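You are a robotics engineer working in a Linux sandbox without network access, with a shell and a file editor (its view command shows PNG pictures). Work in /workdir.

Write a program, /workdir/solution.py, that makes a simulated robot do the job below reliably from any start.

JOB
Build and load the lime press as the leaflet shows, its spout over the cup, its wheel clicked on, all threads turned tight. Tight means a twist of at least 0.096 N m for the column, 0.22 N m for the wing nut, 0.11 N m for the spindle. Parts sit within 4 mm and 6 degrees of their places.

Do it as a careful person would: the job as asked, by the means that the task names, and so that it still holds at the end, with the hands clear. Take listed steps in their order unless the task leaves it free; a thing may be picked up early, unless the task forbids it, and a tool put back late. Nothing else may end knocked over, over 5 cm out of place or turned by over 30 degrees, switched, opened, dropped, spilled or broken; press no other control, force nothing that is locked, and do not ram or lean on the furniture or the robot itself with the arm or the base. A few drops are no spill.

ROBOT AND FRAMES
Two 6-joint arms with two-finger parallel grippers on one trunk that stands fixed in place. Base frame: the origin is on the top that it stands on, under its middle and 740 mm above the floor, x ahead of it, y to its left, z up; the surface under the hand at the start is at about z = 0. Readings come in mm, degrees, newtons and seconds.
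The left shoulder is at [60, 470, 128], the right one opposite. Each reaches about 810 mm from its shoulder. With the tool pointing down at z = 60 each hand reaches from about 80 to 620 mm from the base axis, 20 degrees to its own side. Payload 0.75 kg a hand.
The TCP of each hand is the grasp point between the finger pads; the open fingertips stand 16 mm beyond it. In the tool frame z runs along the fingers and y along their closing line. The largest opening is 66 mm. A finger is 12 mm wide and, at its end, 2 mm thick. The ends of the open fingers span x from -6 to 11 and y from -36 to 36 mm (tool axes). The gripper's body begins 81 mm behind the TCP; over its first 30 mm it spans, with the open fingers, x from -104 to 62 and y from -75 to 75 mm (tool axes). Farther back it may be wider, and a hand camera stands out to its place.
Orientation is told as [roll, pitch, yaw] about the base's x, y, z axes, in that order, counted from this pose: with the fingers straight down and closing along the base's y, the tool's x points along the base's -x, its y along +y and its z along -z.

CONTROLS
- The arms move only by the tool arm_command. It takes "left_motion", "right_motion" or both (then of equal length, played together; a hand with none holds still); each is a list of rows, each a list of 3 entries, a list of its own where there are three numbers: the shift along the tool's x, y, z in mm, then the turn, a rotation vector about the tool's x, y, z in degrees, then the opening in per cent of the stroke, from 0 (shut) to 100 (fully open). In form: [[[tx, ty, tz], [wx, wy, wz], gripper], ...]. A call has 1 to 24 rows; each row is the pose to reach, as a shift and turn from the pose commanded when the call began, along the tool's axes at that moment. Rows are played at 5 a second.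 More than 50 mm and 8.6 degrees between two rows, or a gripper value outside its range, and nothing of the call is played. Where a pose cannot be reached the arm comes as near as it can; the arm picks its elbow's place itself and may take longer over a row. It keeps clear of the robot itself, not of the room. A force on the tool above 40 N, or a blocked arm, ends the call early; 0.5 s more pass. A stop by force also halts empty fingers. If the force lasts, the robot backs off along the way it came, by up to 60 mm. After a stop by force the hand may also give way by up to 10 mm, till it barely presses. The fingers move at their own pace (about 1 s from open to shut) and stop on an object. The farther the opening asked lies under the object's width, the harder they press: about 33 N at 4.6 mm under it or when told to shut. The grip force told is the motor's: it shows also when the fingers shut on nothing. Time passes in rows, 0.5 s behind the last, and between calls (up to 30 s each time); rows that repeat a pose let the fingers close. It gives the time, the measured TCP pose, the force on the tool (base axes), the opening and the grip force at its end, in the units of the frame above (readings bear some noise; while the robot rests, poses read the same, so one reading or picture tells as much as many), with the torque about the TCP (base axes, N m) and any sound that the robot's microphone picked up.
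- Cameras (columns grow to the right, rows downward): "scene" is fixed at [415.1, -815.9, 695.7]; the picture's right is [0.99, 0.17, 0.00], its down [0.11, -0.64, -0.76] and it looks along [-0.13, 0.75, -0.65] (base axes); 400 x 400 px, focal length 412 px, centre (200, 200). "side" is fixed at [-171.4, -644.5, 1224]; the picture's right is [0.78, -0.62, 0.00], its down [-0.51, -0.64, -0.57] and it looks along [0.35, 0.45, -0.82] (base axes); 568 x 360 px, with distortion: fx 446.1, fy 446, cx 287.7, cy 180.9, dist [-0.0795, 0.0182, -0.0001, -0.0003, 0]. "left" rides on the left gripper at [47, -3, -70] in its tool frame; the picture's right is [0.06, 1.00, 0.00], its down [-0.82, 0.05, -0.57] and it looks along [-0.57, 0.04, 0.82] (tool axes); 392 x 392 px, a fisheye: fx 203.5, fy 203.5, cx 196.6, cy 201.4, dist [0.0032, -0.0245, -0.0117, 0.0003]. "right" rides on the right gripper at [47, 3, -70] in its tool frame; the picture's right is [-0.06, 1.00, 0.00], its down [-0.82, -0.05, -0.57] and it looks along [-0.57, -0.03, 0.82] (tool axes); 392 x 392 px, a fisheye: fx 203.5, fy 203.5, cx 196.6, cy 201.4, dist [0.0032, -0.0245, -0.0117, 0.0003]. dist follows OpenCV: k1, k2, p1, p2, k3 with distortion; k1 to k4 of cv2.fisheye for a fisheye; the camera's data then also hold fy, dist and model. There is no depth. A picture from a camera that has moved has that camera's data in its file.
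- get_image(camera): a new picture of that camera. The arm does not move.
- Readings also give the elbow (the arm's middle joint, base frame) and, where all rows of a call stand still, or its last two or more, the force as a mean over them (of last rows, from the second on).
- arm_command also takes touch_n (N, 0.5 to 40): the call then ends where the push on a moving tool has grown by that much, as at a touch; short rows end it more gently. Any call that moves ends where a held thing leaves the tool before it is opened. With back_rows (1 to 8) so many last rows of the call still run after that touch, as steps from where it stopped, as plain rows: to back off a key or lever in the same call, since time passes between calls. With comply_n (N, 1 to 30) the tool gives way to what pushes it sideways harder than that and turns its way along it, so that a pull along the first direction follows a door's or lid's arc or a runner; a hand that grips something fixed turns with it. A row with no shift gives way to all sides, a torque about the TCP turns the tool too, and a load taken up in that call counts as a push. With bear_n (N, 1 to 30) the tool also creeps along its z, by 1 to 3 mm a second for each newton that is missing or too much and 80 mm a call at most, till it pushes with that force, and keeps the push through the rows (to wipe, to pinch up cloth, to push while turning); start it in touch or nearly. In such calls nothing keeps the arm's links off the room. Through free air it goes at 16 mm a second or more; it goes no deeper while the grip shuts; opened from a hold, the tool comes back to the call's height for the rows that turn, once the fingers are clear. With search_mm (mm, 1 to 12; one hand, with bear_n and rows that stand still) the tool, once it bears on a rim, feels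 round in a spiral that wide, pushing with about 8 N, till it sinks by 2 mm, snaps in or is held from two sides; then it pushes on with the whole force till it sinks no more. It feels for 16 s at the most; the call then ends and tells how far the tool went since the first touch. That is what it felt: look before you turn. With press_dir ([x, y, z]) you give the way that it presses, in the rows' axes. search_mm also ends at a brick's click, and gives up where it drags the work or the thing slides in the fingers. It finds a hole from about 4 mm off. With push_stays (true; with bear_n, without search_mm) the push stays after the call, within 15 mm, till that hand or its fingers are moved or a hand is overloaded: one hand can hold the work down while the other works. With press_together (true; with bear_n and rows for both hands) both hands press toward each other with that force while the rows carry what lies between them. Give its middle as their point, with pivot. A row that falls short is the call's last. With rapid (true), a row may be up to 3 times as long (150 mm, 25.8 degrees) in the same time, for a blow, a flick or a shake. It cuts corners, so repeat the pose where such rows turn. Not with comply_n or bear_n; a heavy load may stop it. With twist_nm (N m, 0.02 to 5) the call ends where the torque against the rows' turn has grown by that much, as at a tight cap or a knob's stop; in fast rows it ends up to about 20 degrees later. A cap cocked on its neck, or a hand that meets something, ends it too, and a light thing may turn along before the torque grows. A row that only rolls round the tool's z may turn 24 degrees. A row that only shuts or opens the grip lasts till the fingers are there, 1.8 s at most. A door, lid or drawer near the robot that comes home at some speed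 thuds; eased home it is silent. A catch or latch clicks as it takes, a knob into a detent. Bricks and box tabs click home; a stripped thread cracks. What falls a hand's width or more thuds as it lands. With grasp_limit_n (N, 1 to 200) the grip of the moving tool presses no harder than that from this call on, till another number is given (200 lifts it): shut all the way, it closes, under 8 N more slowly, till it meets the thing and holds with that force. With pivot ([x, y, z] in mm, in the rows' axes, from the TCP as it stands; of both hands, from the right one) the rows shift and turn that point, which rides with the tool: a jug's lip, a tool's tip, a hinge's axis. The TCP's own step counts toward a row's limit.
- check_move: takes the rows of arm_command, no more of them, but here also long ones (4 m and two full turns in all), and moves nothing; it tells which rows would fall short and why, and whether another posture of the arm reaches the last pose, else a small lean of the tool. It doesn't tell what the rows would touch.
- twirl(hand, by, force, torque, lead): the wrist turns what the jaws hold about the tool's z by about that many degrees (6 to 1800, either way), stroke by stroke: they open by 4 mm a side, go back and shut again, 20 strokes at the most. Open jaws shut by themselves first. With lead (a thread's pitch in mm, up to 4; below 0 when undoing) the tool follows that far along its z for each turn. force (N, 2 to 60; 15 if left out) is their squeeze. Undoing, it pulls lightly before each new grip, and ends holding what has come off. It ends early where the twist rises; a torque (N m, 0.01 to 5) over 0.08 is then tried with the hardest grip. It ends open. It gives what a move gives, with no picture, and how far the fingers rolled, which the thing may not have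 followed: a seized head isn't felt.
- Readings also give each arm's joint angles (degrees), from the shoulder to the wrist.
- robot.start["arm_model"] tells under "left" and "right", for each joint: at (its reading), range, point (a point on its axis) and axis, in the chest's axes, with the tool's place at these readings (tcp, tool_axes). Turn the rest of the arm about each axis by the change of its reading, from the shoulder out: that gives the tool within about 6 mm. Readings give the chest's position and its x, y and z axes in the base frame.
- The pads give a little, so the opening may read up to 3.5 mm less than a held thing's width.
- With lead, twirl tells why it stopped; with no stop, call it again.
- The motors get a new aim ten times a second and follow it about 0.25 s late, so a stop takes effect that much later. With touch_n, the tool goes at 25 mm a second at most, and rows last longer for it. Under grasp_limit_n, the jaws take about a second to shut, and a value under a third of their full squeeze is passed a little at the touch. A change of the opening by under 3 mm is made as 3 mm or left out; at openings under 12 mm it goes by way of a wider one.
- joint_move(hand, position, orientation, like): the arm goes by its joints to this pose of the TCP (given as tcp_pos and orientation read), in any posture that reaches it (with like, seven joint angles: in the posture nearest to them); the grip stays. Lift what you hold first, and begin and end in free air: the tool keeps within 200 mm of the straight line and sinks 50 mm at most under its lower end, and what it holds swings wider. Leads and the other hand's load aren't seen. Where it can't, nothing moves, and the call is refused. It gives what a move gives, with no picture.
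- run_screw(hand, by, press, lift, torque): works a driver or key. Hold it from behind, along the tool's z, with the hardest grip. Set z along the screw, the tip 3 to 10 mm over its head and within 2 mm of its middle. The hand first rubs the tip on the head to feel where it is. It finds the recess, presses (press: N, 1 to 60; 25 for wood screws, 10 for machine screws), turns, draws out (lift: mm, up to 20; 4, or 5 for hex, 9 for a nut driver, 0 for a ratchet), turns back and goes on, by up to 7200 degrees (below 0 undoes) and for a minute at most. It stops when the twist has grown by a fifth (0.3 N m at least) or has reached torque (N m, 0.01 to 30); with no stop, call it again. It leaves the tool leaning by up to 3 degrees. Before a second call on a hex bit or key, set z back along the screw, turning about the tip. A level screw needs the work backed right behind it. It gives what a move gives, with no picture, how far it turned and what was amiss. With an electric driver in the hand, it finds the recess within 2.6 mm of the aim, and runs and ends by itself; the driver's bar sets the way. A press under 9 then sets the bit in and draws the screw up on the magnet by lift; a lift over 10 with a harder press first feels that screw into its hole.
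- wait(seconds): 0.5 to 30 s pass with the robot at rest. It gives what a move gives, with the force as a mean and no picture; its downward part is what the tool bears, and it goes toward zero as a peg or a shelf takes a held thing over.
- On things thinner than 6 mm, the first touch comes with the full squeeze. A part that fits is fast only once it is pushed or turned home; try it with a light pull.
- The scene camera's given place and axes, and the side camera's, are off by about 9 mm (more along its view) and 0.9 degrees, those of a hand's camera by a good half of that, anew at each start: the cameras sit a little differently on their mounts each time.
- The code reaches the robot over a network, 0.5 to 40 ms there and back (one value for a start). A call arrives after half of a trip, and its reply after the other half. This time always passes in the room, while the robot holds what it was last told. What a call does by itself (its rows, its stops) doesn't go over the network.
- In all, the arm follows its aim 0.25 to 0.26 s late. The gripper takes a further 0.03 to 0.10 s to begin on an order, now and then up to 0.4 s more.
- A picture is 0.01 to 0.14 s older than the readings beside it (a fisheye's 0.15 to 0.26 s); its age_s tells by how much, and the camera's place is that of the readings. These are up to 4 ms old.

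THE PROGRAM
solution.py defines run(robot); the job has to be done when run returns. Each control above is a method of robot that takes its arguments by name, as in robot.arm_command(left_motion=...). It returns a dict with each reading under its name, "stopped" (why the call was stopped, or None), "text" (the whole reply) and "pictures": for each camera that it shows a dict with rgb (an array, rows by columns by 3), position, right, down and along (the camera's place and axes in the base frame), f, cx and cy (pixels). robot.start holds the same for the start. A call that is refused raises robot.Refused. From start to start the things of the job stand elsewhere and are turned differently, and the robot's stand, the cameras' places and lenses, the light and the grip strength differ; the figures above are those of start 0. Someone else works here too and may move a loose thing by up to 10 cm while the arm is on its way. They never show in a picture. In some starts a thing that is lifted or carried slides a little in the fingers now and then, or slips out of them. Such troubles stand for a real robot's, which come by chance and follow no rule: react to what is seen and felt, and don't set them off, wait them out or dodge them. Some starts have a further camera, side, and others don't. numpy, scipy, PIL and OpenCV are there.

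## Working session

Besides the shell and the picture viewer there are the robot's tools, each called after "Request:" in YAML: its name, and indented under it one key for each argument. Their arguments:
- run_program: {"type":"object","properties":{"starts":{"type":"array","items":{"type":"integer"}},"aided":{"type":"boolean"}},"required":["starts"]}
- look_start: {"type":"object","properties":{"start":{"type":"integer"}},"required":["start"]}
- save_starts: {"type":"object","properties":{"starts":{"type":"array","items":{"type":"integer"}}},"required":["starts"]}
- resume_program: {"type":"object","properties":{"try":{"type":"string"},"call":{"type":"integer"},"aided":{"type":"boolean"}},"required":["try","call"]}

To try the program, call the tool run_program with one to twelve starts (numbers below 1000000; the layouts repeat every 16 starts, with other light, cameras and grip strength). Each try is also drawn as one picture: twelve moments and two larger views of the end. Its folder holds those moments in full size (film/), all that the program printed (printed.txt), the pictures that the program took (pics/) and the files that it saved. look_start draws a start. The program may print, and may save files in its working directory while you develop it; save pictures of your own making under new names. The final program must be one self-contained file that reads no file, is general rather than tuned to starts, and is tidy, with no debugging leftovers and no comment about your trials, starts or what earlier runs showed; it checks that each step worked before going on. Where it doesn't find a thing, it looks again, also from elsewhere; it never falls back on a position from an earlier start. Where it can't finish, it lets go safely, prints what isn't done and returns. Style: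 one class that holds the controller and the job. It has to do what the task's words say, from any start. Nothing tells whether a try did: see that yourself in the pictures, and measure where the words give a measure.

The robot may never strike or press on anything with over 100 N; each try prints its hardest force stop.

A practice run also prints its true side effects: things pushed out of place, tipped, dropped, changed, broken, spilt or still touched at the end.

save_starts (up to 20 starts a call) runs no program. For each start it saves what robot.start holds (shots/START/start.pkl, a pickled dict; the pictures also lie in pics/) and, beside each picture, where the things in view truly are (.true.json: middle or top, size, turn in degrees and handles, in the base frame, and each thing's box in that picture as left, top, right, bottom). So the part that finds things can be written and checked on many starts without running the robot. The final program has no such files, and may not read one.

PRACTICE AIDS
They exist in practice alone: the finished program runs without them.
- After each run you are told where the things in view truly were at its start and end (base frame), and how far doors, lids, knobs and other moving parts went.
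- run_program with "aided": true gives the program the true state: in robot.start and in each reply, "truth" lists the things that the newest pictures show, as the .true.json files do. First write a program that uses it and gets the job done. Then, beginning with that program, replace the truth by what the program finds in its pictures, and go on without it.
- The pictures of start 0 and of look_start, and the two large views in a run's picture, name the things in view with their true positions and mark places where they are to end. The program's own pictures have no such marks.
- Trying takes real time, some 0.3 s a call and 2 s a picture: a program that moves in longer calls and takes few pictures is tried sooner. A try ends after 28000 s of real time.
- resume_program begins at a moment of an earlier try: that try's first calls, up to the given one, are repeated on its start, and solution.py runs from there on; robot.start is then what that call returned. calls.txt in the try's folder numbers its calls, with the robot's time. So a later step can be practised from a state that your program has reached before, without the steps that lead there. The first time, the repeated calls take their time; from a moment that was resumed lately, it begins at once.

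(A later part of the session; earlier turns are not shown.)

```bash
cd /workdir; cat src/n_sight.py src/o_stock.py src/s_job.py src/x_dbg.py src/z_run.py ex_full.py build.sh
```

```text
    # ------------------------------------------------------------ looking

    def look(self, arm):
        self.reply = self.robot.wait(seconds=0.5)
        rgb = self.robot.get_image(camera=arm.name)["pictures"][arm.name]["rgb"]
        view = Data(arm=arm, lens=arm.lens, rgb=rgb, image=colour_image(rgb), joints=self.read_joints(arm),
                    width=self.width(arm), local=arm.local)
        return self.aligned(view)

    def camera(self, view, errors, local):
        own = errors[view.arm.errors]
        return forward(view.arm.shoulder, view.joints + own[:6] + local) @ nudged(view.arm.mount, own[6:])

    def aligned(self, view):
        """Brings a view's camera pose and the mask of its own gripper up to date."""
        view.camera = self.camera(view, self.errors, view.local)
        view.mount = nudged(view.arm.mount, self.errors[view.arm.errors][6:])
        view.blocked = grown(gripper_mask(view.lens, view.mount, view.width, view.rgb.shape[:2]), 3)
        return view

    def learn_mount(self, arm, views):
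        """Finds how the camera sits on the gripper from the outlines of the fingers."""
        sights = [Data(lens=arm.lens, image=dark_image(view.rgb), blocked=0 * view.blocked,
                       edges=lambda eye, width=view.width: finger_edges(width)) for view in views]
        prior = np.diag(ARM_DOUBT[6:] ** -2)
        result = fit(sights, lambda x: [inverse(nudged(arm.mount, x))] * len(views), prior, (30, 20, 12, 6, 3, 2))
        if result.support > 0.4:
            own = slice(arm.errors.start + 6, arm.errors.stop)
            self.errors[own] = result.x
            self.doubt[own, own] = np.linalg.inv(result.information) + np.diag([0.2, 0.2, 0.5, 0.1, 0.1, 0.1]) ** 2

    def learn_from_base(self, view, reaches=(6, 4, 2.5), hiding=()):
        """Refines the errors of the arm and the place of the base from the base's edges in a view.

        Tells whether the base has been found, or None if too little of it shows.
        """
        blocked = self.aligned(view).blocked.copy()
        for frame, solids in hiding:
            paint(blocked, view.lens, inverse(view.camera) @ frame, solids)
        information = np.eye(33) / POSTURE_DOUBT ** 2
        information[:27, :27] = np.linalg.inv(self.doubt)

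        def frames_of(x):
            errors = self.errors + x[:27]
            return [inverse(self.camera(view, errors, x[27:])) @ self.base(errors)]

        sight = Data(lens=view.lens, image=red_image(view.rgb), blocked=grown(blocked, 3), edges=base_edges)
        result = fit([sight], frames_of, information, reaches)
        if result.count < 30 or result.support < 0.45:
            return False if result.count > 60 and result.support < 0.3 else None
        self.errors = self.errors + result.x[:27]
        self.doubt = np.linalg.inv(result.information)[:27, :27]
        view.local = result.x[27:]
        self.aligned(view)
        self.follow_base()
        return True

    def follow_base(self):
        for part in self.parts:
            if part.seat is not None:
                part.frame = self.press() @ part.seat

    def survey(self, arm, shift=0):
        """Views of the arm's half of the table."""
        views = []
        for azimuth, radius, lean in ((48, 440, 8), (46, 290, 0), (14, 290, 0), (20, 440, 5)):
            with contextlib.suppress(Trouble):
                self.travel(arm, self.facing(arm, azimuth + shift, radius, 245, lean))
                views.append(self.look(arm))
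        return views

    def look_round(self, shift):
        return [view for arm in self.arms.values() for view in self.survey(arm, shift)]

    def viewpoint(self, target, yaw, lean, distance):
        """The tool pose that shows a point at this distance from the camera, clear of the fingers."""
        axes = tool_axes(yaw, lean)
        return pose(target - axes @ ([47, 0, -70] + distance * unit([-0.3, 0, 1])), axes)

    def calibrate(self):
        """Looks the table over, finds the base and learns from it how far the arms' readings are off."""
        left, right = self.arms.values()
        views = []
        for arm in (left, right):
            own = self.survey(arm)
            self.learn_mount(arm, own)
            arm.white = white_of([self.aligned(view) for view in own])
            views += own
        patch = find_patch(views, "red", PLATE_TOP, 4)
        if patch is None:
            patch = find_patch(views + self.look_round(15), "red", PLATE_TOP, 8)
        if patch is None:
            raise Trouble("the base is not to be seen")
        self.place_base(pose(patch[:3, 3], turn(Z * wrap(heading(patch[:3, 1]), 180))))
        for arm in (right, left):
            for roll, lean, distance in ((0, 12, 300), (55, 10, 280), (0, 30, 300)):
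                views.append(self.view_base(arm, roll, lean, distance, 225))
            self.park(arm)
        for view in views[:8]:
            self.learn_from_base(view, (10, 6, 4, 2.5))
        return [self.aligned(view) for view in views]

    def find_base_again(self, arm):
        """Looks at the base from farther off and, where it has been moved, takes up its new place."""
        views, self.drift = [], np.eye(4)
        self.doubt[24:, 24:] += np.diag([10, 10, 4]) ** 2
        for roll in (0, 40, -40):
            views.append(self.view_base(arm, roll, 15, 330, 280))
            if sum(bool(view.fitted) for view in views) > 1:
                return
        before = self.base_guess, self.errors.copy(), self.doubt.copy()
        self.place_base(search_base(self.base(), views))
        if sum(bool(self.learn_from_base(view, (10, 6, 4, 2.5), self.in_view())) for view in views) < 2:
            self.base_guess, self.errors, self.doubt = before
            self.follow_base()

    def place_base(self, guess):
        """Starts from a rough guess of the base's place."""
        self.base_guess, self.errors[24:], self.doubt[24:], self.doubt[:, 24:] = guess, 0, 0, 0
        self.doubt[24:, 24:] = np.diag([15, 15, 4]) ** 2
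        self.follow_base()

    def view_base(self, arm, roll, lean, distance, lowest):
        middle = place(self.base(), [0, 0, PLATE_TOP])
        azimuth = heading(middle - arm.shoulder)
        goal = self.viewpoint(middle, azimuth - arm.side * roll, lean, distance)
        goal = moved(goal, Z * max(0.0, lowest - goal[2, 3]))
        while reach_to_spare(arm.shoulder, goal) < 5 and norm((goal[:3, 3] - arm.shoulder)[:2]) > 350:
            goal = moved(goal, turn(Z * azimuth) @ X * -10)
        self.travel(arm, goal)
        view = self.look(arm)
        view.fitted = self.learn_from_base(view, (22, 14, 8, 5, 3, 2.5), self.in_view() if self.started else ())
        return view

    # ------------------------------------------------------------ finding the parts

    def take_stock(self, views):
        """Notes where the boards and all parts lie."""
        for kind, form, closing in (("board", BOARD, 4), ("tray", TRAY, 11)):
            patch = find_patch(views, form.cue, 10, closing, self.is_free)
            if patch is not None:
                guesses = [patch @ pose(rotation=turn(Z * yaw)) for yaw in (0, 90, 180, 270)]
                fits = [fit_part(form, guess, best_views(form, guess, views, 4), (10, 10, 0.3, 0.1, 0.1, 4),
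                                 (12, 8, 4, 2.5), 0.25) for guess in guesses]
                self.boards[kind] = Data(frame=max(fits, key=lambda result: result.support).frame, shape=form)
        for kind in STOCK:
            part = Data(kind=kind, shape=SHAPES[kind], frame=None, site=None, seat=None, source=None, hints=None,
                        misses=[], failures=[], fallen=False, attempt=0)
            self.parts.append(part)
            part.frame = next(iter(self.spot(part, views)), None)

    def is_free(self, point, part=None):
        """Whether a loose part may lie here: not under the leaflet, within the press or within another part."""
        x, y, _ = place(inverse(self.base()), point)
        others = self.placed([part]) + [(self.base(), BASE.solids[1:] if part and part.fallen else BASE.solids)]
        return (not (x > 186 and abs(y) < 212 + 35 * (x > 200)) and distance_to(others, point[None]) > 3
                and all(norm(point[:2] - arm.shoulder[:2]) > 105 for arm in self.arms.values())
                and point[0] > (-50 if self.started else 70) and abs(point[1]) < 590 and norm(point[:2]) > 70
                and not (part and sum(norm(point - miss) < 15 for miss in part.misses) > 1))

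    def spot(self, part, views):
        """The free places at which the views may show a part, the likeliest first."""
        if not views:
            return []
        form = part.shape
        known = self.placed([part]) + [(self.base(), (BASE.solids[1:] if part.fallen and form.cue != "red" else BASE.solids) + LEAFLET.solids)]
        if form.cue == "steel" and "board" in self.boards:
            known.append((self.boards["board"].frame, BOARD.solids))
        views = [masked(view, known) for view in views]
        if form.faint and part.fallen:
            return [frame for frame in outlined_places(form, views, self.floor_under) if self.is_free(place(frame, form.middle), part)]
        tilts = form.lies if part.kind == "spindle" else (0, *form.lies[:part.fallen or part.kind == "nut"])
        levels = (5, 20) if part.fallen else (20,) if part.kind == "washer" else (5,)
        frames = sightings(form, views, tilts, levels, lambda point: self.is_free(point, part), self.floors())
        if part.kind == "column" and "tray" in self.boards:
            stands = [pose(point) for point in place(self.boards["tray"].frame, COLUMN_PLACES)]
            frames = [frame for frame in stands if self.is_free(place(frame, form.middle), part)] + frames
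        return frames

    # ------------------------------------------------------------ the job

    def steps(self):
        """Gives each part its site, and the leaflet's steps in their order, each as what is done and with which part."""
        parts = {kind: [part for part in self.parts if part.kind == kind] for kind in SHAPES}
        (cup,), (pan,), (disc,), (basket,), (plunger,), (bar,), (spindle,), (wheel,) = (parts[kind] for kind in (
            "cup", "pan", "disc", "basket", "plunger", "crossbar", "spindle", "wheel"))
        sides, threaded = (STUD_SPAN, -STUD_SPAN), (8, 6, 6, 12, 0)
        steps = [
            (self.stack, cup, site([RING_AT, 0, PLATE_TOP], 7.3, play=2, slack=(3.8, 3.5, 3.5, 5, 0))),
            (self.stack, pan, site([PRESS_AT, 0, 52], 8, 1.6, yaw=180, play=1.5)),
            (self.stack, disc, site([PRESS_AT, 0, 63.2], 8, 1.3, on=pan, play=4)),
            (self.stack, basket, site([PRESS_AT, 0, 63.2], 8, on=disc, play=6)),
            *((self.load, lime, site([PRESS_AT, 0, 125.2 - drop], drop, release=drop, on=basket, play=9, slack=(10, 14, 7, 25, 0)))
              for lime, drop in zip(parts["lime"], (54, 42))),
            (self.stack, plunger, site([PRESS_AT, 0, 96.2], 29, release=1, on=basket, play=8)),
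            *((self.fasten, column, site([PRESS_AT, side, PLATE_TOP], 16, release=5, slack=threaded))
              for column, side in zip(parts["column"], sides)),
            (self.stack, bar, site([PRESS_AT, 0, 156.5], 28.5, 1.0, yaw=90, slack=(5, 4.5, 4.5, 4, 0))),
            *((self.stack, washer, site([PRESS_AT, side, 168.5], 16.5, 1.3, release=5.5, high=True, slack=(5, 9, 7, 25, 0)))
              for washer, side in zip(parts["washer"], sides)),
            *((self.fasten, nut, site([PRESS_AT, side, 171], 14, 1.5, release=7.5, high=True, slack=threaded))
              for nut, side in zip(parts["nut"], sides)),
            (self.fasten, spindle, site([PRESS_AT, 0, 152], 22.5, 2.0, release=20, sink=1.35, high=True, slack=threaded)),
            (self.click_on, wheel, site([PRESS_AT, 0, 218], 12, 1.3, release=2, push=18, high=True, slack=(5, 7, 7, 8, 0))),
        ]
        for _, part, part.site in steps:
            part.attempt = 0
        return [(self.move_off, part) for part in parts["nut"] + [spindle]] + [step[:2] for step in steps]

    def move_off(self, part):
        """Lays a small part that lies close to the base farther off, while the press is not yet in the way."""
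        def close():
            return distance_to([(self.base(), [PLATE])], place(part.frame, part.shape.middle)[None]) < 59

        if part.attempt < 3 and part.frame is not None and close():
            views = self.locate(part)
            if close() and not self.stand_up(part, views):
                self.lay_anew(part, views, 80)

    def carry_out(self, action, part):
        """Does one step; after trouble it clears the hand and tries again."""
        searches = 0
        for part.attempt in range(7):
            try:
                return action(part)
            except (Trouble, self.robot.Refused) as trouble:
                print(f"{trouble}.")
                with contextlib.suppress(Trouble, self.robot.Refused):
                    self.recover(put_back=part.attempt % 2 or action == self.move_off)
                searches += isinstance(trouble, Missing)
                if searches > 1:
                    break
        raise Trouble(f"the {part.kind} cannot be fitted")

    def recover(self, put_back):
        """Raises the working hand; an empty one is opened, a load may be put back to be taken anew."""
        arm = self.busy
        if arm is None:
            return
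        if not arm.load:
            self.grip(arm, min(OPEN, self.width(arm) + 10), grasp_limit_n=200)
        tool = self.tool(arm)
        ways = [moved(tool, Z * 25), tool @ pose(-Z * 25), moved(tool, Z * 15 + unit(arm.shoulder - tool[:3, 3]) * 15)]
        obstacles, carried = self.obstacles([arm.load]), self.carried_points(arm)
        best = max(ways, key=lambda way: self.room_at(arm, way, obstacles, carried))
        if reach_to_spare(arm.shoulder, best) > 0:
            self.slide(arm, best, 8)
        if not arm.load:
            self.grip(arm, OPEN)
        elif put_back:
            arm.load.failures.append((arm, arm.load.source @ inverse(arm.hold)))
            self.put_down(arm, arm.load.source)

    def withdraw(self):
        """Puts down what is still held and takes the hands away from the press."""
        for _ in range(3):
            with contextlib.suppress(Trouble, self.robot.Refused):
                if self.busy and self.busy.load:
                    self.put_down(self.busy, self.busy.load.source)
                if self.busy:
                    self.park(self.busy)
                return
            with contextlib.suppress(Trouble, self.robot.Refused):
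                self.recover(put_back=False)

    def prepare(self):
        """Finds the base and the parts, and calibrates both hands at the base."""
        self.take_stock(self.calibrate())
        for arm in self.arms.values():
            for roll, lean in ((0, 25), (50, 5), (-50, 5)):
                with contextlib.suppress(Trouble):
                    self.view_base(arm, roll, lean, 170, 120)
        self.started = True

    def build(self):
        steps = None
        try:
            self.prepare()
            steps = self.steps()
            while steps:
                self.carry_out(*steps[0])
                steps.pop(0)
            print("The press is built and loaded.")
        except (Trouble, self.robot.Refused) as trouble:
            print(f"Stopped: {trouble}. Not fitted:", ", ".join(part.kind for action, part in steps if action != self.move_off) if steps else "all parts")
        finally:
            self.withdraw()


import pickle,time,traceback,base64,zlib,sys
np.set_printoptions(precision=1,suppress=True,linewidth=200)
T0=time.time(); LOG=[]; TRUTH={}; STATES={}; RESUME=[]
class Spy:
    def __init__(s,robot):
        s.r=robot; s.start=robot.start; s.n=0; s.note(robot.start); s.last=robot.start
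    def note(s,r):
        if r.get('truth'):
            T=r['truth']; T=T['things'] if isinstance(T,dict) else T
            for n in {t['name'] for t in T}:
                new=[t for t in T if t['name']==n]
                if len(new)>=len(TRUTH.get(n,[])): TRUTH[n]=new
                else: TRUTH[n]=new+sorted(TRUTH[n],key=lambda o:-min(norm(np.subtract(o['centre'],t['centre'])) for t in new))[:len(TRUTH[n])-len(new)]
    def __getattr__(s,k):
        f=getattr(s.r,k)
        if k=='Refused': return f
        def g(**a):
            r=f(**a); s.n+=1; s.note(r); s.last=r
            if r.get('stopped') or 'out of reach' in r.get('text','') or any(w in r.get('text','').lower() for w in('sound','click','snap','thud','crack','heard')): print('  [%d %.0fs]'%(s.n,r.get('time',0)),' / '.join(l.replace('; the commanded pose is now the measured one','') for l in r['text'].split('\n') if l and not l.startswith(('left_','right_','chest','time')) and 'joints allow' not in l)[:200])
            return r
        return g
_look=LimePress.look
def look(c,arm,tag=None):
    v=_look(c,arm); v.tag=tag or sys._getframe(1).f_code.co_name; v.n=c.robot.n; v.t=c.reply['time']; v.truth=c.robot.last.get('truth'); v.hold=None if arm.hold is None else arm.hold.copy(); v.load=arm.load and arm.load.kind
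    v.errors=c.errors.copy(); v.parts=[(p.kind,None if p.frame is None else p.frame.copy()) for p in c.parts]; LOG.append(v)
    if len(LOG)>24: LOG[-24]=slim(LOG[-24])
    return v
LimePress.look=look
def slim(v):
    d=dict(vars(v)); d['arm']=Data(**{k:x for k,x in vars(v.arm).items() if k not in('load',)})
    for k in ('image','blocked','cues'): d.pop(k,0)
    return Data(**d)
def mark(c,name=''):
    d={k:x for k,x in vars(c).items() if k not in('robot','reply')}
    STATES[c.robot.n]=zlib.compress(pickle.dumps(d)); pickle.dump(STATES,open('states.pkl','wb')); print('== mark',c.robot.n,'t=%.0f wall=%.0f'%(c.reply['time'],time.time()-T0),name)
def save(c):
    pickle.dump(Data(views=[slim(v) for v in LOG],errors=c.errors,doubt=c.doubt,base_guess=c.base_guess,parts=[(p.kind,p.frame) for p in c.parts]),open('log.pkl','wb'))
    pickle.dump(STATES,open('states.pkl','wb'))
def say(c): print(' / '.join(l for l in c.reply['text'].split('\n') if l and not l.startswith(('left_','right_','chest','time'))))
def tr(name): return [(t['centre'],t['yaw'],t['tilt']) for n in TRUTH if name in n for t in TRUTH[n]]
def rel(name):
    if 'red press base' not in TRUTH: return []
    b=TRUTH['red press base'][0]; R=turn(Z*(b['yaw']+90)).T
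    return [((R@(np.array(t['centre'])-[*b['centre'][:2],0])).round(1).tolist(),t['yaw'],t['tilt']) for n in TRUTH if name in n for t in TRUTH[n]]
def P(c,kind,i=0): return [p for p in c.parts if p.kind==kind][i]
def near_truth(c,part):
    m=place(inverse(c.base())@part.frame,part.shape.middle)
    return min(rel(part.kind),key=lambda x:norm(x[0]-m),default='')
def run(robot):
    if RESUME and robot.start.get('time',1)>0:
        if 'right_tcp_pos' not in robot.start: robot.start=robot.wait(seconds=0.5)
        STATE=min(RESUME,key=lambda r:abs(r[0]-robot.start['time']))[1:]
        c=LimePress.__new__(LimePress); c.robot=Spy(robot); c.robot.n=STATE[0]; c.reply=robot.start; vars(c).update(pickle.loads(zlib.decompress(base64.b64decode(STATE[1]))))
        for p in c.parts: p.shape=SHAPES.get(p.kind,p.shape); [setattr(p,k,getattr(p,k,x)) for k,x in dict(fallen=False,failures=[],attempt=0,hints=None,site=None,source=None).items()]
        c.drift=getattr(c,'drift',np.eye(4))
        for k,b in c.boards.items(): b.shape=TRAY if k=='tray' else BOARD
        if 'right_tcp_pos' not in c.reply: c.reply=robot.wait(seconds=0.5)
    else: c=LimePress(Spy(robot))
    try: experiment(c)
    except Exception: traceback.print_exc(file=sys.stdout)
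    finally: save(c)


def run(robot):
    LimePress(robot).build()
def experiment(c):
    if not c.parts: c.prepare(); mark(c)
    steps=c.steps()
    for p in c.parts:
        if p.seat is not None and not p.site.play and getattr(p,'done',0): p.seat[:3,3]=p.site.at[:3,3]
    c.follow_base(); begun=any(getattr(p,'done',0) for p in c.parts)
    try:
        for f,p in steps:
            if f==c.move_off:
                if not begun: c.carry_out(f,p)
            elif not getattr(p,'done',0):
                c.carry_out(f,p); p.done=1; print('TRUE',p.kind,near_truth(c,p),tr('base')); mark(c,p.kind)
        out='ALL DONE'
    except Trouble as e: out='FAILED %s'%e
    finally: c.withdraw()
    print(' '*2400); print(out)
#!/bin/bash
# build.sh [experiment file [try:call ...]]; without arguments: the final program (debug lines stripped)
cd /workdir; if [ -n "$1" ]; then cat src/[a-w]_*.py src/x_dbg.py $1 > solution.py; else cat src/[a-w]_*.py src/z_*.py | grep -v '^ *DEBUG\b' > solution.py; fi
for a in "${@:2}"; do python3 -c "
import pickle,base64
t,n='$a'.split(':'); n=int(n); T=float([l for l in open('runs/%s/calls.txt'%t) if l.split()[:1]==[str(n)]][0].split()[1])
print('RESUME.append((%r,%d,%r))'%(T,n,base64.b64encode(pickle.load(open('runs/%s/states.pkl'%t,'rb'))[n])))" >> solution.py; done
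python3 -m py_compile solution.py
```

```bash
cd /workdir; cat src/p_hand.py
```

```text
    # ------------------------------------------------------------ taking and carrying

    def room_at(self, arm, goal, obstacles, carried):
        """The room round the hand at a pose, or less than none where the arm cannot take that pose."""
        if reach_to_spare(arm.shoulder, goal) < 2:
            return -1.0
        return self.clearance(arm, joints_for(arm.shoulder, goal), obstacles, carried)

    def look_at(self, arm, part, earlier=(), farther=0):
        """Takes a close view of a part, from a direction unlike those of the earlier views; a third one from above."""
        target, above = place(part.frame, part.shape.middle), len(earlier) > 1
        marks = place(part.frame, surface_points(part.shape.solids)[::3])
        azimuth, now = heading(target - arm.shoulder), self.joints(arm)
        obstacles, others, fingers = self.obstacles(), self.obstacles([part]), self.carried_points(arm)
        options = []
        for roll, lean, distance in itertools.product(range(-90, 91, 15), (-15, 0, 15, 30, 45), (0, 35, 80, 150)):
            goal = self.viewpoint(target, azimuth + roll, lean, 135 + part.shape.height / 2 + farther + distance)
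            eye = place(goal, arm.mount[:3, 3])
            alike = sum(max(0.0, 50 - angle(eye - target, view.camera[:3, 3] - target)) for view in earlier)
            effort = 0.1 * np.abs(joints_for(arm.shoulder, goal) - now).max()
            slant = 3 * angle(eye - target, Z) if above else 0.3 * abs(lean - 15)
            options.append((0.3 * distance + slant + 0.05 * abs(roll) + alike + effort, eye, goal))
        ranked = []
        for cost, eye, goal in sorted(options, key=lambda option: option[0]):
            if len(ranked) > 2 and cost > ranked[2][0]:
                break
            if self.room_at(arm, goal, obstacles, fingers) > 18:
                ranked.append((cost + 100 * (1 - clear_sight(marks, eye, others).mean()), goal))
                ranked.sort(key=lambda option: option[0])
        for _, goal in ranked[:3]:
            with contextlib.suppress(Trouble):
                self.travel(arm, goal)
                return self.look(arm)
        raise Trouble(f"the {arm.name} hand gets no view of the {part.kind}")

    def close_views(self, part, arm=None, farther=0):
        """Views of the place where a part is thought to be; none if the hand cannot get there."""
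        arm, views = arm or self.nearest_arm(part.frame[:3, 3]), []
        with contextlib.suppress(Trouble):
            for _ in range(3 if part.kind == "pan" and not farther else 2):
                views.append(self.look_at(arm, part, views, farther))
        return views

    def leads(self, part):
        """Places at which a part may be, from ever wider looks."""
        if part.frame is not None:
            last = place(part.frame, part.shape.middle)
            yield from [part.frame] if part.hints is None else part.hints
            part.frame, part.fallen = pose([*last[:2], 5]), True
            yield from self.spot(part, self.close_views(part, farther=120))[:3]
        for shift in (0, 32, -30, 10):
            part.frame = None
            yield from self.spot(part, self.look_round(shift))[:4]
            part.fallen = True

    def locate(self, part, arm=None):
        """Measures a loose part in two close views; where it is not there, looks for it nearby, then all over."""
        part.misses = []
        for part.frame in self.leads(part):
            for _ in range(2):
                views = self.close_views(part, arm)
                if views and self.measure(part, views):
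                    part.misses, part.hints = [], None
                    return views
                part.misses.append(place(part.frame, part.shape.middle))
                arm = None
                if not self.glimpse(part, views):
                    break
        part.frame = None
        raise Missing(f"the {part.kind} is not to be found")

    def glimpse(self, part, views):
        """Tells whether views that were meant for one place show the part at another, and notes that one."""
        for part.frame in self.spot(part, views)[:2]:
            if self.measure(part, views):
                return True
        return False

    def nearest_arm(self, point):
        return min(self.arms.values(), key=lambda arm: norm(arm.shoulder - point))

    def measure(self, part, views):
        """Takes the pose of a part from close views, if they show it near where it is thought to be."""
        form, hiding, middle = part.shape, self.obstacles([part]), place(part.frame, part.shape.middle)
        result, floor = rest_near(form, part.frame, views, self.floors(), hiding), self.floor_under(middle)
        if form.tips and (part.fallen or part.kind == "nut") and middle[2] < floor + 45:
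            result = max(result, rest_anyhow(form, np.r_[middle[:2], floor], views, self.floors(), hiding), key=evidence)
        colour = colour_match(form, result.frame, views)
        DEBUG and print("  measure", part.kind, place(result.frame, part.shape.middle), result.frame[:3, 2].round(2).tolist(), "support %.2f colour %.2f" % (result.support, colour))
        twins = [other.frame for other in self.parts if other.kind == part.kind and other is not part and other.frame is not None]
        at_home = part.site is not None and norm((result.frame - self.goal(part))[:3, 3]) < 10 + part.site.release
        needed = dict(basket=0, nut=0.5).get(part.kind, 0.3) * (0.3 if at_home else 1)
        poor = result.support < (0.35 if form.rests else 0.4 if form.faint else 0.42) or colour < needed
        if poor or any(norm(place(twin - result.frame, form.middle)) < 9 for twin in twins):
            return False
        part.frame = result.frame
        self.refit_boards(views)
        return True

    def refit_boards(self, views):
        """Takes the places of the boards from close views that show enough of them."""
        for board in self.boards.values():
            if norm((board.frame - views[0].camera)[:2, 3]) < 260:
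                result = fit_part(board.shape, board.frame, views, (3, 3, 0.02, 0.01, 0.01, 1), (10, 6, 3, 2), hiding=self.placed())
                DEBUG and result.count > 150 and result.support > 0.45 and norm((result.frame - board.frame)[:2, 3]) > 4 and print("  board %.2f" % result.support, difference(result.frame, board.frame)[[0, 1, 5]])
                if result.count > 150 and result.support > 0.45:
                    board.frame = result.frame

    def strain(self, arm, tool, widths, uprights, slack=0.0):
        """What speaks against a pose of the hand: little room, little reach or a twisted wrist."""
        spare = reach_to_spare(arm.shoulder, tool)
        if spare + slack < 2:
            return np.inf
        q = joints_for(arm.shoulder, tool)
        fingers = distance_to(uprights, place(tool, np.vstack([finger_points(width) for width in widths])))
        hand = self.clearance(arm, q, uprights + self.floors(), np.zeros((0, 3))) if fingers + slack > 0.8 else -np.inf
        if hand + slack < 5:
            return np.inf
        return (3 * max(0.0, 6 - fingers) + max(0.0, 20 - hand) + 0.5 * max(0.0, 20 - spare) + 0.04 * abs(q[5])
                + 0.06 * abs(q[3]))

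    def floors(self):
        """The table, the boards and the base's plate."""
        return [(np.eye(4), [TABLE])] + [(frame, solids[:1]) for frame, solids in self.furniture()]

    def uprights(self, without):
        """All that stands on the floors, but for one part."""
        return [(frame, solids[1:]) for frame, solids in self.furniture()] + self.placed([without])

    def floor_under(self, point):
        """The height of the floor at a point."""
        return max(height for height in (0, 10, PLATE_TOP) if distance_to(self.floors(), np.array([[*point[:2], height - 1]])) < 0)

    def off_floor(self, tool, grip, floors):
        """The tool pose drawn back just so far that the fingertips clear the floor, or None if that is too far."""
        tips = np.vstack([finger_points(width) for width in (grip.opening, grip.width)])
        for back in np.arange(0, max(2.5, 0.7 * grip.depth), 0.8):
            drawn = tool @ pose(-Z * back)
            if distance_to(floors, place(drawn, tips)) > 0.6:
                return drawn, back
        return None, np.inf

    def plan(self, part, goal=None, arms=None):
        """The best hand and grip to take a part from where it lies to a goal, or else to its site; None if there is none."""
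        goals, lift = [goal], 24
        if goal is None:
            goals = [moved(self.goal(part), Z * part.site.release) @ spin for spin in self.turns_of(part)]
            lift = part.site.entry + 12 - part.site.release
        uprights, ends = self.uprights(part), {}

        def onward(arm, grip):
            key = (arm.name, (grip.lean, grip.width, grip.point[2]) if len(goals) > 2 else id(grip))
            if key not in ends:
                ends[key] = min(self.end_strain(arm, goal @ grip.tool, grip, lift, uprights) for goal in goals)
            return ends[key]

        return self.best_grip(part, onward, arms)

    def best_grip(self, part, onward, arms=None):
        """The best hand and grip to take a part up with, given what speaks against each of them afterwards."""
        uprights, plans = self.uprights(part), []
        lowest = place(part.frame, surface_points(part.shape.solids))[:, 2].min()
        sunk = np.clip(lowest - self.floor_under(place(part.frame, part.shape.middle)), -5, 0)
        floors = [(moved(frame, Z * sunk), solids) for frame, solids in self.floors()]
        ledges = [(frame, solids) for frame, solids in floors if solids[0].high[2] + sunk > lowest + 5]
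        for arm in arms or self.arms.values():
            for grip in GRIPS[part.kind]:
                tool = part.frame @ grip.tool
                slope = 0.58 if grip.side else 0.2 if abs(grip.lean) > 45 else 0.42
                if tool[2, 2] > -0.55 or abs(tool[2, 1]) > slope or reach_to_spare(arm.shoulder, tool) < 2:
                    continue
                tool, back = self.off_floor(tool, grip, floors)
                if tool is None or min(reach_to_spare(arm.shoulder, each) for each in self.way_out(tool, grip)) < 0:
                    continue
                cost = self.strain(arm, tool, (grip.opening, grip.width), uprights) + grip.cost + 4 * back * (not grip.low)
                if cost < np.inf:
                    cost += 250 * max(0.0, abs(tool[2, 1]) - 0.08) * (abs(grip.lean) > 45) + onward(arm, grip)
                    cost += 15 * sum(arm is other and norm(difference(tool, failed)[3:]) < 20 for other, failed in part.failures)
                    cost += 3 * max(0.0, 4 - distance_to(ledges, place(tool, finger_points(grip.opening))))
                    plans.append(Data(arm=arm, grip=grip, tool=tool, hold=inverse(tool) @ part.frame, cost=cost,
                                      touch=grip.low and back > 0))
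        for plan in sorted((plan for plan in plans if plan.cost < np.inf), key=lambda plan: plan.cost)[:30]:
            if all(self.allowed(plan.arm, tool) for tool in (plan.tool, *self.way_out(plan.tool, plan.grip))):
                return plan
        return None

    def way_out(self, tool, grip):
        """The poses in front of a grip and above it."""
        return tool @ pose(-Z * (22 + PAD[2] - place(inverse(grip.tool), grip.point)[2])), moved(tool, Z * 14)

    def end_strain(self, arm, tool, grip, lift, uprights, slack=0.0):
        """What speaks against setting a load down in this pose of the hand, coming from lift above it."""
        spare = min(reach_to_spare(arm.shoulder, each) for each in (moved(tool, Z * lift), tool @ pose(-Z * 20)))
        if spare + slack < 1 or abs(tool[2, 1]) > 0.45 or tool[2, 2] > 0.05 + 0.03 * slack:
            return np.inf
        return self.strain(arm, moved(tool, Z * 2), [grip.width + 4], uprights, slack) + 5 * max(0.0, 1 - spare) + 0.4 * max(0.0, 20 - spare)

    def settle(self, arm, goal, tolerance=0.8, pace=4.0):
        """Brings the tool to a pose and corrects what the joints' friction leaves over."""
        for _ in range(4):
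            self.slide(arm, goal, pace)
            error = difference(self.tool(arm), goal)
            if (norm(error[:2]) < tolerance and abs(error[2]) < 1.8 * tolerance) or self.pressed(arm):
                break

    def pick(self, part):
        """Takes up a part in such a way that it can be set in its place; lays it anew first if that helps."""
        relaid = False
        for _ in range(5):
            views = self.locate(part)
            if self.stand_up(part, views):
                continue
            plan = self.plan(part)
            cost = plan.cost if plan else np.inf
            if cost > 45 and not (relaid and plan) and self.lay_anew(part, views, cost - 12):
                relaid = True
            elif plan:
                return self.lift(self.grasp(part, plan, views))
            elif not self.nudge(part, views[0].arm):
                break
        raise Trouble(f"no hand can take the {part.kind} to its place")

    def grasp(self, part, plan, views):
        """Closes in on a part, takes a last look and grips it; gives the arm."""
        arm, grip, planned = plan.arm, plan.grip, part.frame
        DEBUG and print("  plan", part.kind, plan.arm.name, "lean", plan.grip.lean, "w", plan.grip.width, "cost %.0f" % plan.cost)
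        if arm is not views[0].arm:
            views = self.locate(part, arm)
            shift = place(part.frame - planned, part.shape.middle)
            if norm(shift) > 15 or angle(part.frame[:3, 2], planned[:3, 2]) > 8:
                raise Trouble(f"the {part.kind} has been moved")
            if not part.shape.period or norm(difference(part.frame, planned)[3:]) > 10:
                part.frame = moved(planned, shift)
        self.travel(arm, self.way_out(part.frame @ inverse(plan.hold), grip)[0])
        views, hiding = views + [self.look(arm)], self.obstacles([part])
        result = fit_part(part.shape, part.frame, views, (2, 2, 2, 1, 1, 2), (4, 2.5, 2), hiding=hiding)
        last = fit_part(part.shape, result.frame, views[-1:], (1, 1, 1, 0.5, 0.5, 1), (2.5, 2), hiding=hiding)
        DEBUG and print("  last look %.2f %.2f" % (result.support, last.support), difference(result.frame, part.frame), difference(last.frame, result.frame))
        if last.support < (0.15 if part.shape.rests else 0.25):
            part.failures.append((arm, plan.tool))
            raise Trouble(f"the {part.kind} is not where it was seen")
        part.frame = last.frame
        goal = part.frame @ inverse(plan.hold)
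        arm.opening = grip.opening
        for short in (norm(self.tool(arm)[:3, 3] - goal[:3, 3]) - 16, 5):
            self.slide(arm, goal @ pose(-Z * short), 8, touch_n=18)
            if self.pressed(arm) and norm(self.tool(arm)[:3, 3] - goal[:3, 3]) > 9:
                part.failures += [(arm, plan.tool)] * 2
                raise Trouble(f"something is in the way to the {part.kind}")
        self.settle(arm, goal, 1.0)
        if plan.touch:
            self.slide(arm, moved(goal, -Z * 3), 3)
        before = self.tool(arm)
        if (before - goal)[2, 3] < 4:
            self.grip(arm, 0, grasp_limit_n=grip.squeeze)
        DEBUG and print("  grasp", difference(before, goal), "w", self.width(arm), "f", self.reply[arm.name + "_grip_force"], self.reply[arm.name + "_ft_force"])
        if not -4 < self.width(arm) - grip.width < 3:
            self.let_go(arm, grip.opening)
            part.failures.append((arm, plan.tool))
            raise Trouble(f"the {part.kind} is not in the fingers")
        found = inverse(before) @ part.frame
        arm.load, arm.grip, part.seat, part.source = part, grip, None, part.frame
        arm.hold = swung(plan.hold, place(plan.hold, grip.point), Y * difference(found, plan.hold)[4])
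        arm.hold = moved(arm.hold, place(found - arm.hold, grip.point) * [1, 0, 1])
        return arm

    def lift(self, arm):
        """Raises the load clear of what lies round it."""
        tool, points, obstacles = self.tool(arm), self.carried_points(arm), self.obstacles([arm.load])
        rise = next((rise for rise in range(14, 80, 6) if distance_to(obstacles, place(tool, points) + Z * rise) > 4), 14)
        self.slide(arm, moved(tool, Z * rise), 10)
        return arm

    def let_go(self, arm, opening, back=25):
        """Opens the fingers and draws them back."""
        if arm.load:
            arm.load.frame = self.tool(arm) @ arm.hold
        arm.load = arm.hold = None
        self.grip(arm, opening, grasp_limit_n=200)
        self.slide(arm, self.tool(arm) @ pose(-Z * back), 12)

    def put_down(self, arm, frame, on_edge=False):
        """Sets the load down where it can rest, or on an edge from which it tips over."""
        self.travel(arm, self.hold_at(arm, frame, 24), pace=36)
        self.slide(arm, self.hold_at(arm, frame, 6), 6)
        self.settle(arm, self.hold_at(arm, frame, 0.5), 1.2)
        if on_edge:
            self.slide(arm, self.hold_at(arm, frame, -4), 2, contact=True)
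        DEBUG and print("  put", difference(self.tool(arm) @ arm.hold, frame), self.reply[arm.name + "_ft_force"], self.width(arm))
        self.let_go(arm, min(arm.grip.opening, arm.grip.width + (8 if arm.grip.side else 10)))
        if abs(self.tool(arm)[2, 1]) > 0.3:
            self.slide(arm, moved(self.tool(arm), Z * 30), 12)
        self.grip(arm, OPEN)

    def open_places(self, part, arm):
        """Points on the table or a board with room all round, those handiest for the arm first."""
        obstacles, places = self.uprights(part) + [(self.base(), BASE.solids)], []
        reach = max(norm(corner - part.shape.middle) for body in part.shape.solids for corner in body.corners)
        for azimuth, radius in itertools.product(range(-15, 70, 5), range(250, 440, 20)):
            point = self.facing(arm, azimuth, radius, 10)[:3, 3]
            levels = {self.floor_under(each) for each in circle(min(reach, 50) + 12, 0, point[:2], 12)}
            room = distance_to(obstacles, circle(reach, 15, point[:2], 16))
            if len(levels) == 1 and room > 10 and abs(point[1]) < 500 and self.is_free(point + Z * 8, part):
                places.append((room - 0.1 * abs(radius - 340), np.r_[point[:2], levels.pop()]))
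        return [point for _, point in sorted(places, key=lambda entry: -entry[0])]

    def lay_anew(self, part, views, limit):
        """Moves a part to a place from which it is easier to take on, if both moves cost no more than the limit."""
        source, arm, options = part.frame, views[0].arm, []
        if part.shape.tips and source[2, 2] < 0.6:
            return False
        for point, swing in itertools.product(self.open_places(part, arm)[:12:4], (0, 45, -45, 90, -90, 180)):
            part.frame = laid(part.shape, source, point, heading(point - arm.shoulder) + swing)
            onward = self.plan(part)
            options.append((onward.cost if onward else np.inf, part.frame))
        part.frame, plans = source, []
        for cost, goal in sorted(options, key=lambda option: option[0])[:10]:
            plan = cost <= limit and self.plan(part, goal)
            if plan and plan.cost <= limit:
                plans.append((min(cost, 150) + plan.cost, plan, goal))
        if plans:
            _, plan, goal = min(plans, key=lambda entry: entry[0])
            self.put_down(self.lift(self.grasp(part, plan, views)), goal)
        return bool(plans)

    def nudge(self, part, arm):
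        """Pushes a part that no grip can get at across its floor with the shut fingers, to where it has more room."""
        body, middle = [(part.frame, part.shape.solids)], place(part.frame, part.shape.middle)
        floor, points, fingers = self.floor_under(middle), place(part.frame, surface_points(part.shape.solids)), finger_points(0)
        obstacles = self.uprights(part) + [(frame, solids) for frame, solids in self.floors() if solids[0].high[2] > floor + 5]
        now, options = distance_to(obstacles, points), []
        for yaw in range(0, 360, 15):
            way = turn(Z * yaw) @ X
            rooms = [distance_to(obstacles, points + way * gone) for gone in (6, 16, 30)]
            if min(rooms) < min(now - 2.5, 1.0):
                continue
            source, part.frame = part.frame, moved(part.frame, way * 30)
            then, part.frame = self.best_grip(part, lambda *_: 0), source
            for spin, lean in itertools.product((0, 90, 180, 270), (0, 20, -20)):
                axes = tool_axes(yaw + spin, lean)
                start = pose([*middle[:2], floor + 4] - axes @ PAD, axes)
                while distance_to(body, place(start, fingers)) < 4:
                    start = moved(start, -2 * way)
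                cost = sum(self.strain(arm, moved(start, shift), [0], obstacles) for shift in (Z * 35, 0, way * 18, way * 36))
                cost += 40 * (self.floor_under(middle + way * 40) != floor) - 3 * min(rooms[-1], 20) + (then.cost if then else 150)
                cost += 30 * sum(norm(difference(start, failed)) < 20 for _, failed in part.failures)
                options.append((cost, start, way))
        for cost, start, way in sorted(options, key=lambda option: option[0])[:5]:
            if cost < np.inf and self.allowed(arm, start):
                DEBUG and print("  nudge", way, start[:3, 3], "cost %.0f" % cost)
                part.failures.append((arm, start))
                self.grip(arm, 0, grasp_limit_n=200)
                self.travel(arm, moved(start, Z * 35))
                self.slide(arm, moved(start, Z * 4), 6, touch_n=14)
                self.settle(arm, start, 1.5)
                self.slide(arm, moved(start, way * 36), 4, touch_n=14)
                self.slide(arm, moved(self.tool(arm), Z * 35 - way * 6), 10)
                self.grip(arm, OPEN)
                part.frame, part.fallen = moved(part.frame, way * 27), True
                return True
        return False

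    def stand_up(self, part, views):
        """Takes a toppled part and sets it on its edge, so that it tips upright or, from its head, onto its side."""
        form, uprights, ends = part.shape, self.uprights(part), {}
        if not form.tips or part.frame[2, 2] > 0.6:
            return False
        rest = 90 * (part.frame[2, 2] < -0.8)
        places = {arm.name: self.open_places(part, arm)[:50] for arm in self.arms.values()}

        def releases(arm, grip):
            for point, swing, share in itertools.product(places[arm.name], (0, 35, -35), (1, 0.92, 0.84, 0.76, 0.6, 0.3)):
                yaw = heading(point - arm.shoulder) + swing
                axes = turn(Z * yaw) @ turn(Y * (rest + share * form.tips)) @ turn(-Z * heading(grip.tool[:3, 2]))
                tool = pose(point - Z * min((body.corners @ axes[2]).min() for body in form.solids), axes) @ grip.tool
                if reach_to_spare(arm.shoulder, moved(tool, Z * 24)) > 2 and reach_to_spare(arm.shoulder, tool @ pose(-Z * 25)) > 2:
                    yield self.strain(arm, tool, [grip.width + 8], uprights) + 40 * share ** 4, tool

        def release(arm, grip):
            key = arm.name, *np.round(grip.tool[2], 2)
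            if key not in ends:
                options = sorted(releases(arm, grip), key=lambda option: option[0])[:8] if angle(grip.tool[:3, 2], -Z) > rest + 50 else []
                ends[key] = next((option for option in options if self.allowed(arm, option[1])), (np.inf, None))
            return ends[key]

        plan = self.best_grip(part, lambda arm, grip: release(arm, grip)[0])
        if plan:
            goal = release(plan.arm, plan.grip)[1] @ inverse(plan.grip.tool)
            DEBUG and print("  stand up at", goal[:3, 3], "tilt %.0f" % angle(goal[:3, 2], Z), "tool", release(plan.arm, plan.grip)[1][2, :3] * 10)
            self.put_down(self.lift(self.grasp(part, plan, views)), goal, on_edge=True)
            back = swung(goal, goal[:3, 3], unit(np.cross(goal[:3, 2], Z)) * (angle(goal[:3, 2], Z) - rest))
            part.frame, part.fallen = moved(back, -Z * (place(back, surface_points(form.solids))[:, 2].min() - self.floor_under(goal[:3, 3]))), True
        return bool(plan)

    def check_hold(self, arm, view):
        """Sees how the load lies in the fingers."""
        part, tool = arm.load, self.tool(arm)
        axes = np.kron(np.eye(2), tool[:3, :3])
        lever = np.eye(6)
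        lever[:3, 3:] = np.cross(np.eye(3), arm.hold[:3, :3] @ (part.shape.middle - arm.grip.point)).T * np.pi / 180
        doubt = axes @ lever @ np.diag([1.5, 0.5, 2] + ([2, 4, 2] if part.kind == "nut" else [0.7, 2, 0.7])) ** 2 @ lever.T @ axes.T
        doubt[5, 5] += 2.5 ** 2 * (part.shape.period == 360)
        result = fit_part(part.shape, tool @ arm.hold, [view], doubt, (8, 5, 3, 2))
        if result.support < 0.45:
            slips = itertools.product(range(-9, 10, 3), range(-9, 13, 3), range(-15, 16, 5))
            guesses = [tool @ moved(swung(arm.hold, place(arm.hold, arm.grip.point), Y * pitch), [x, 0, z]) for x, z, pitch in slips]
            fits = [fit_part(part.shape, guess, [view], doubt, (5, 3, 2)) for guess in best_shifts(part.shape, guesses, [view], (0, 0, 0))]
            result = max([result] + fits, key=lambda each: each.support + 0.06 * (each is result))
        DEBUG and print("  hold %.2f" % result.support, result.count, difference(inverse(tool) @ result.frame, arm.hold))
        if result.support > 0.4:
            arm.hold = inverse(tool) @ result.frame
```

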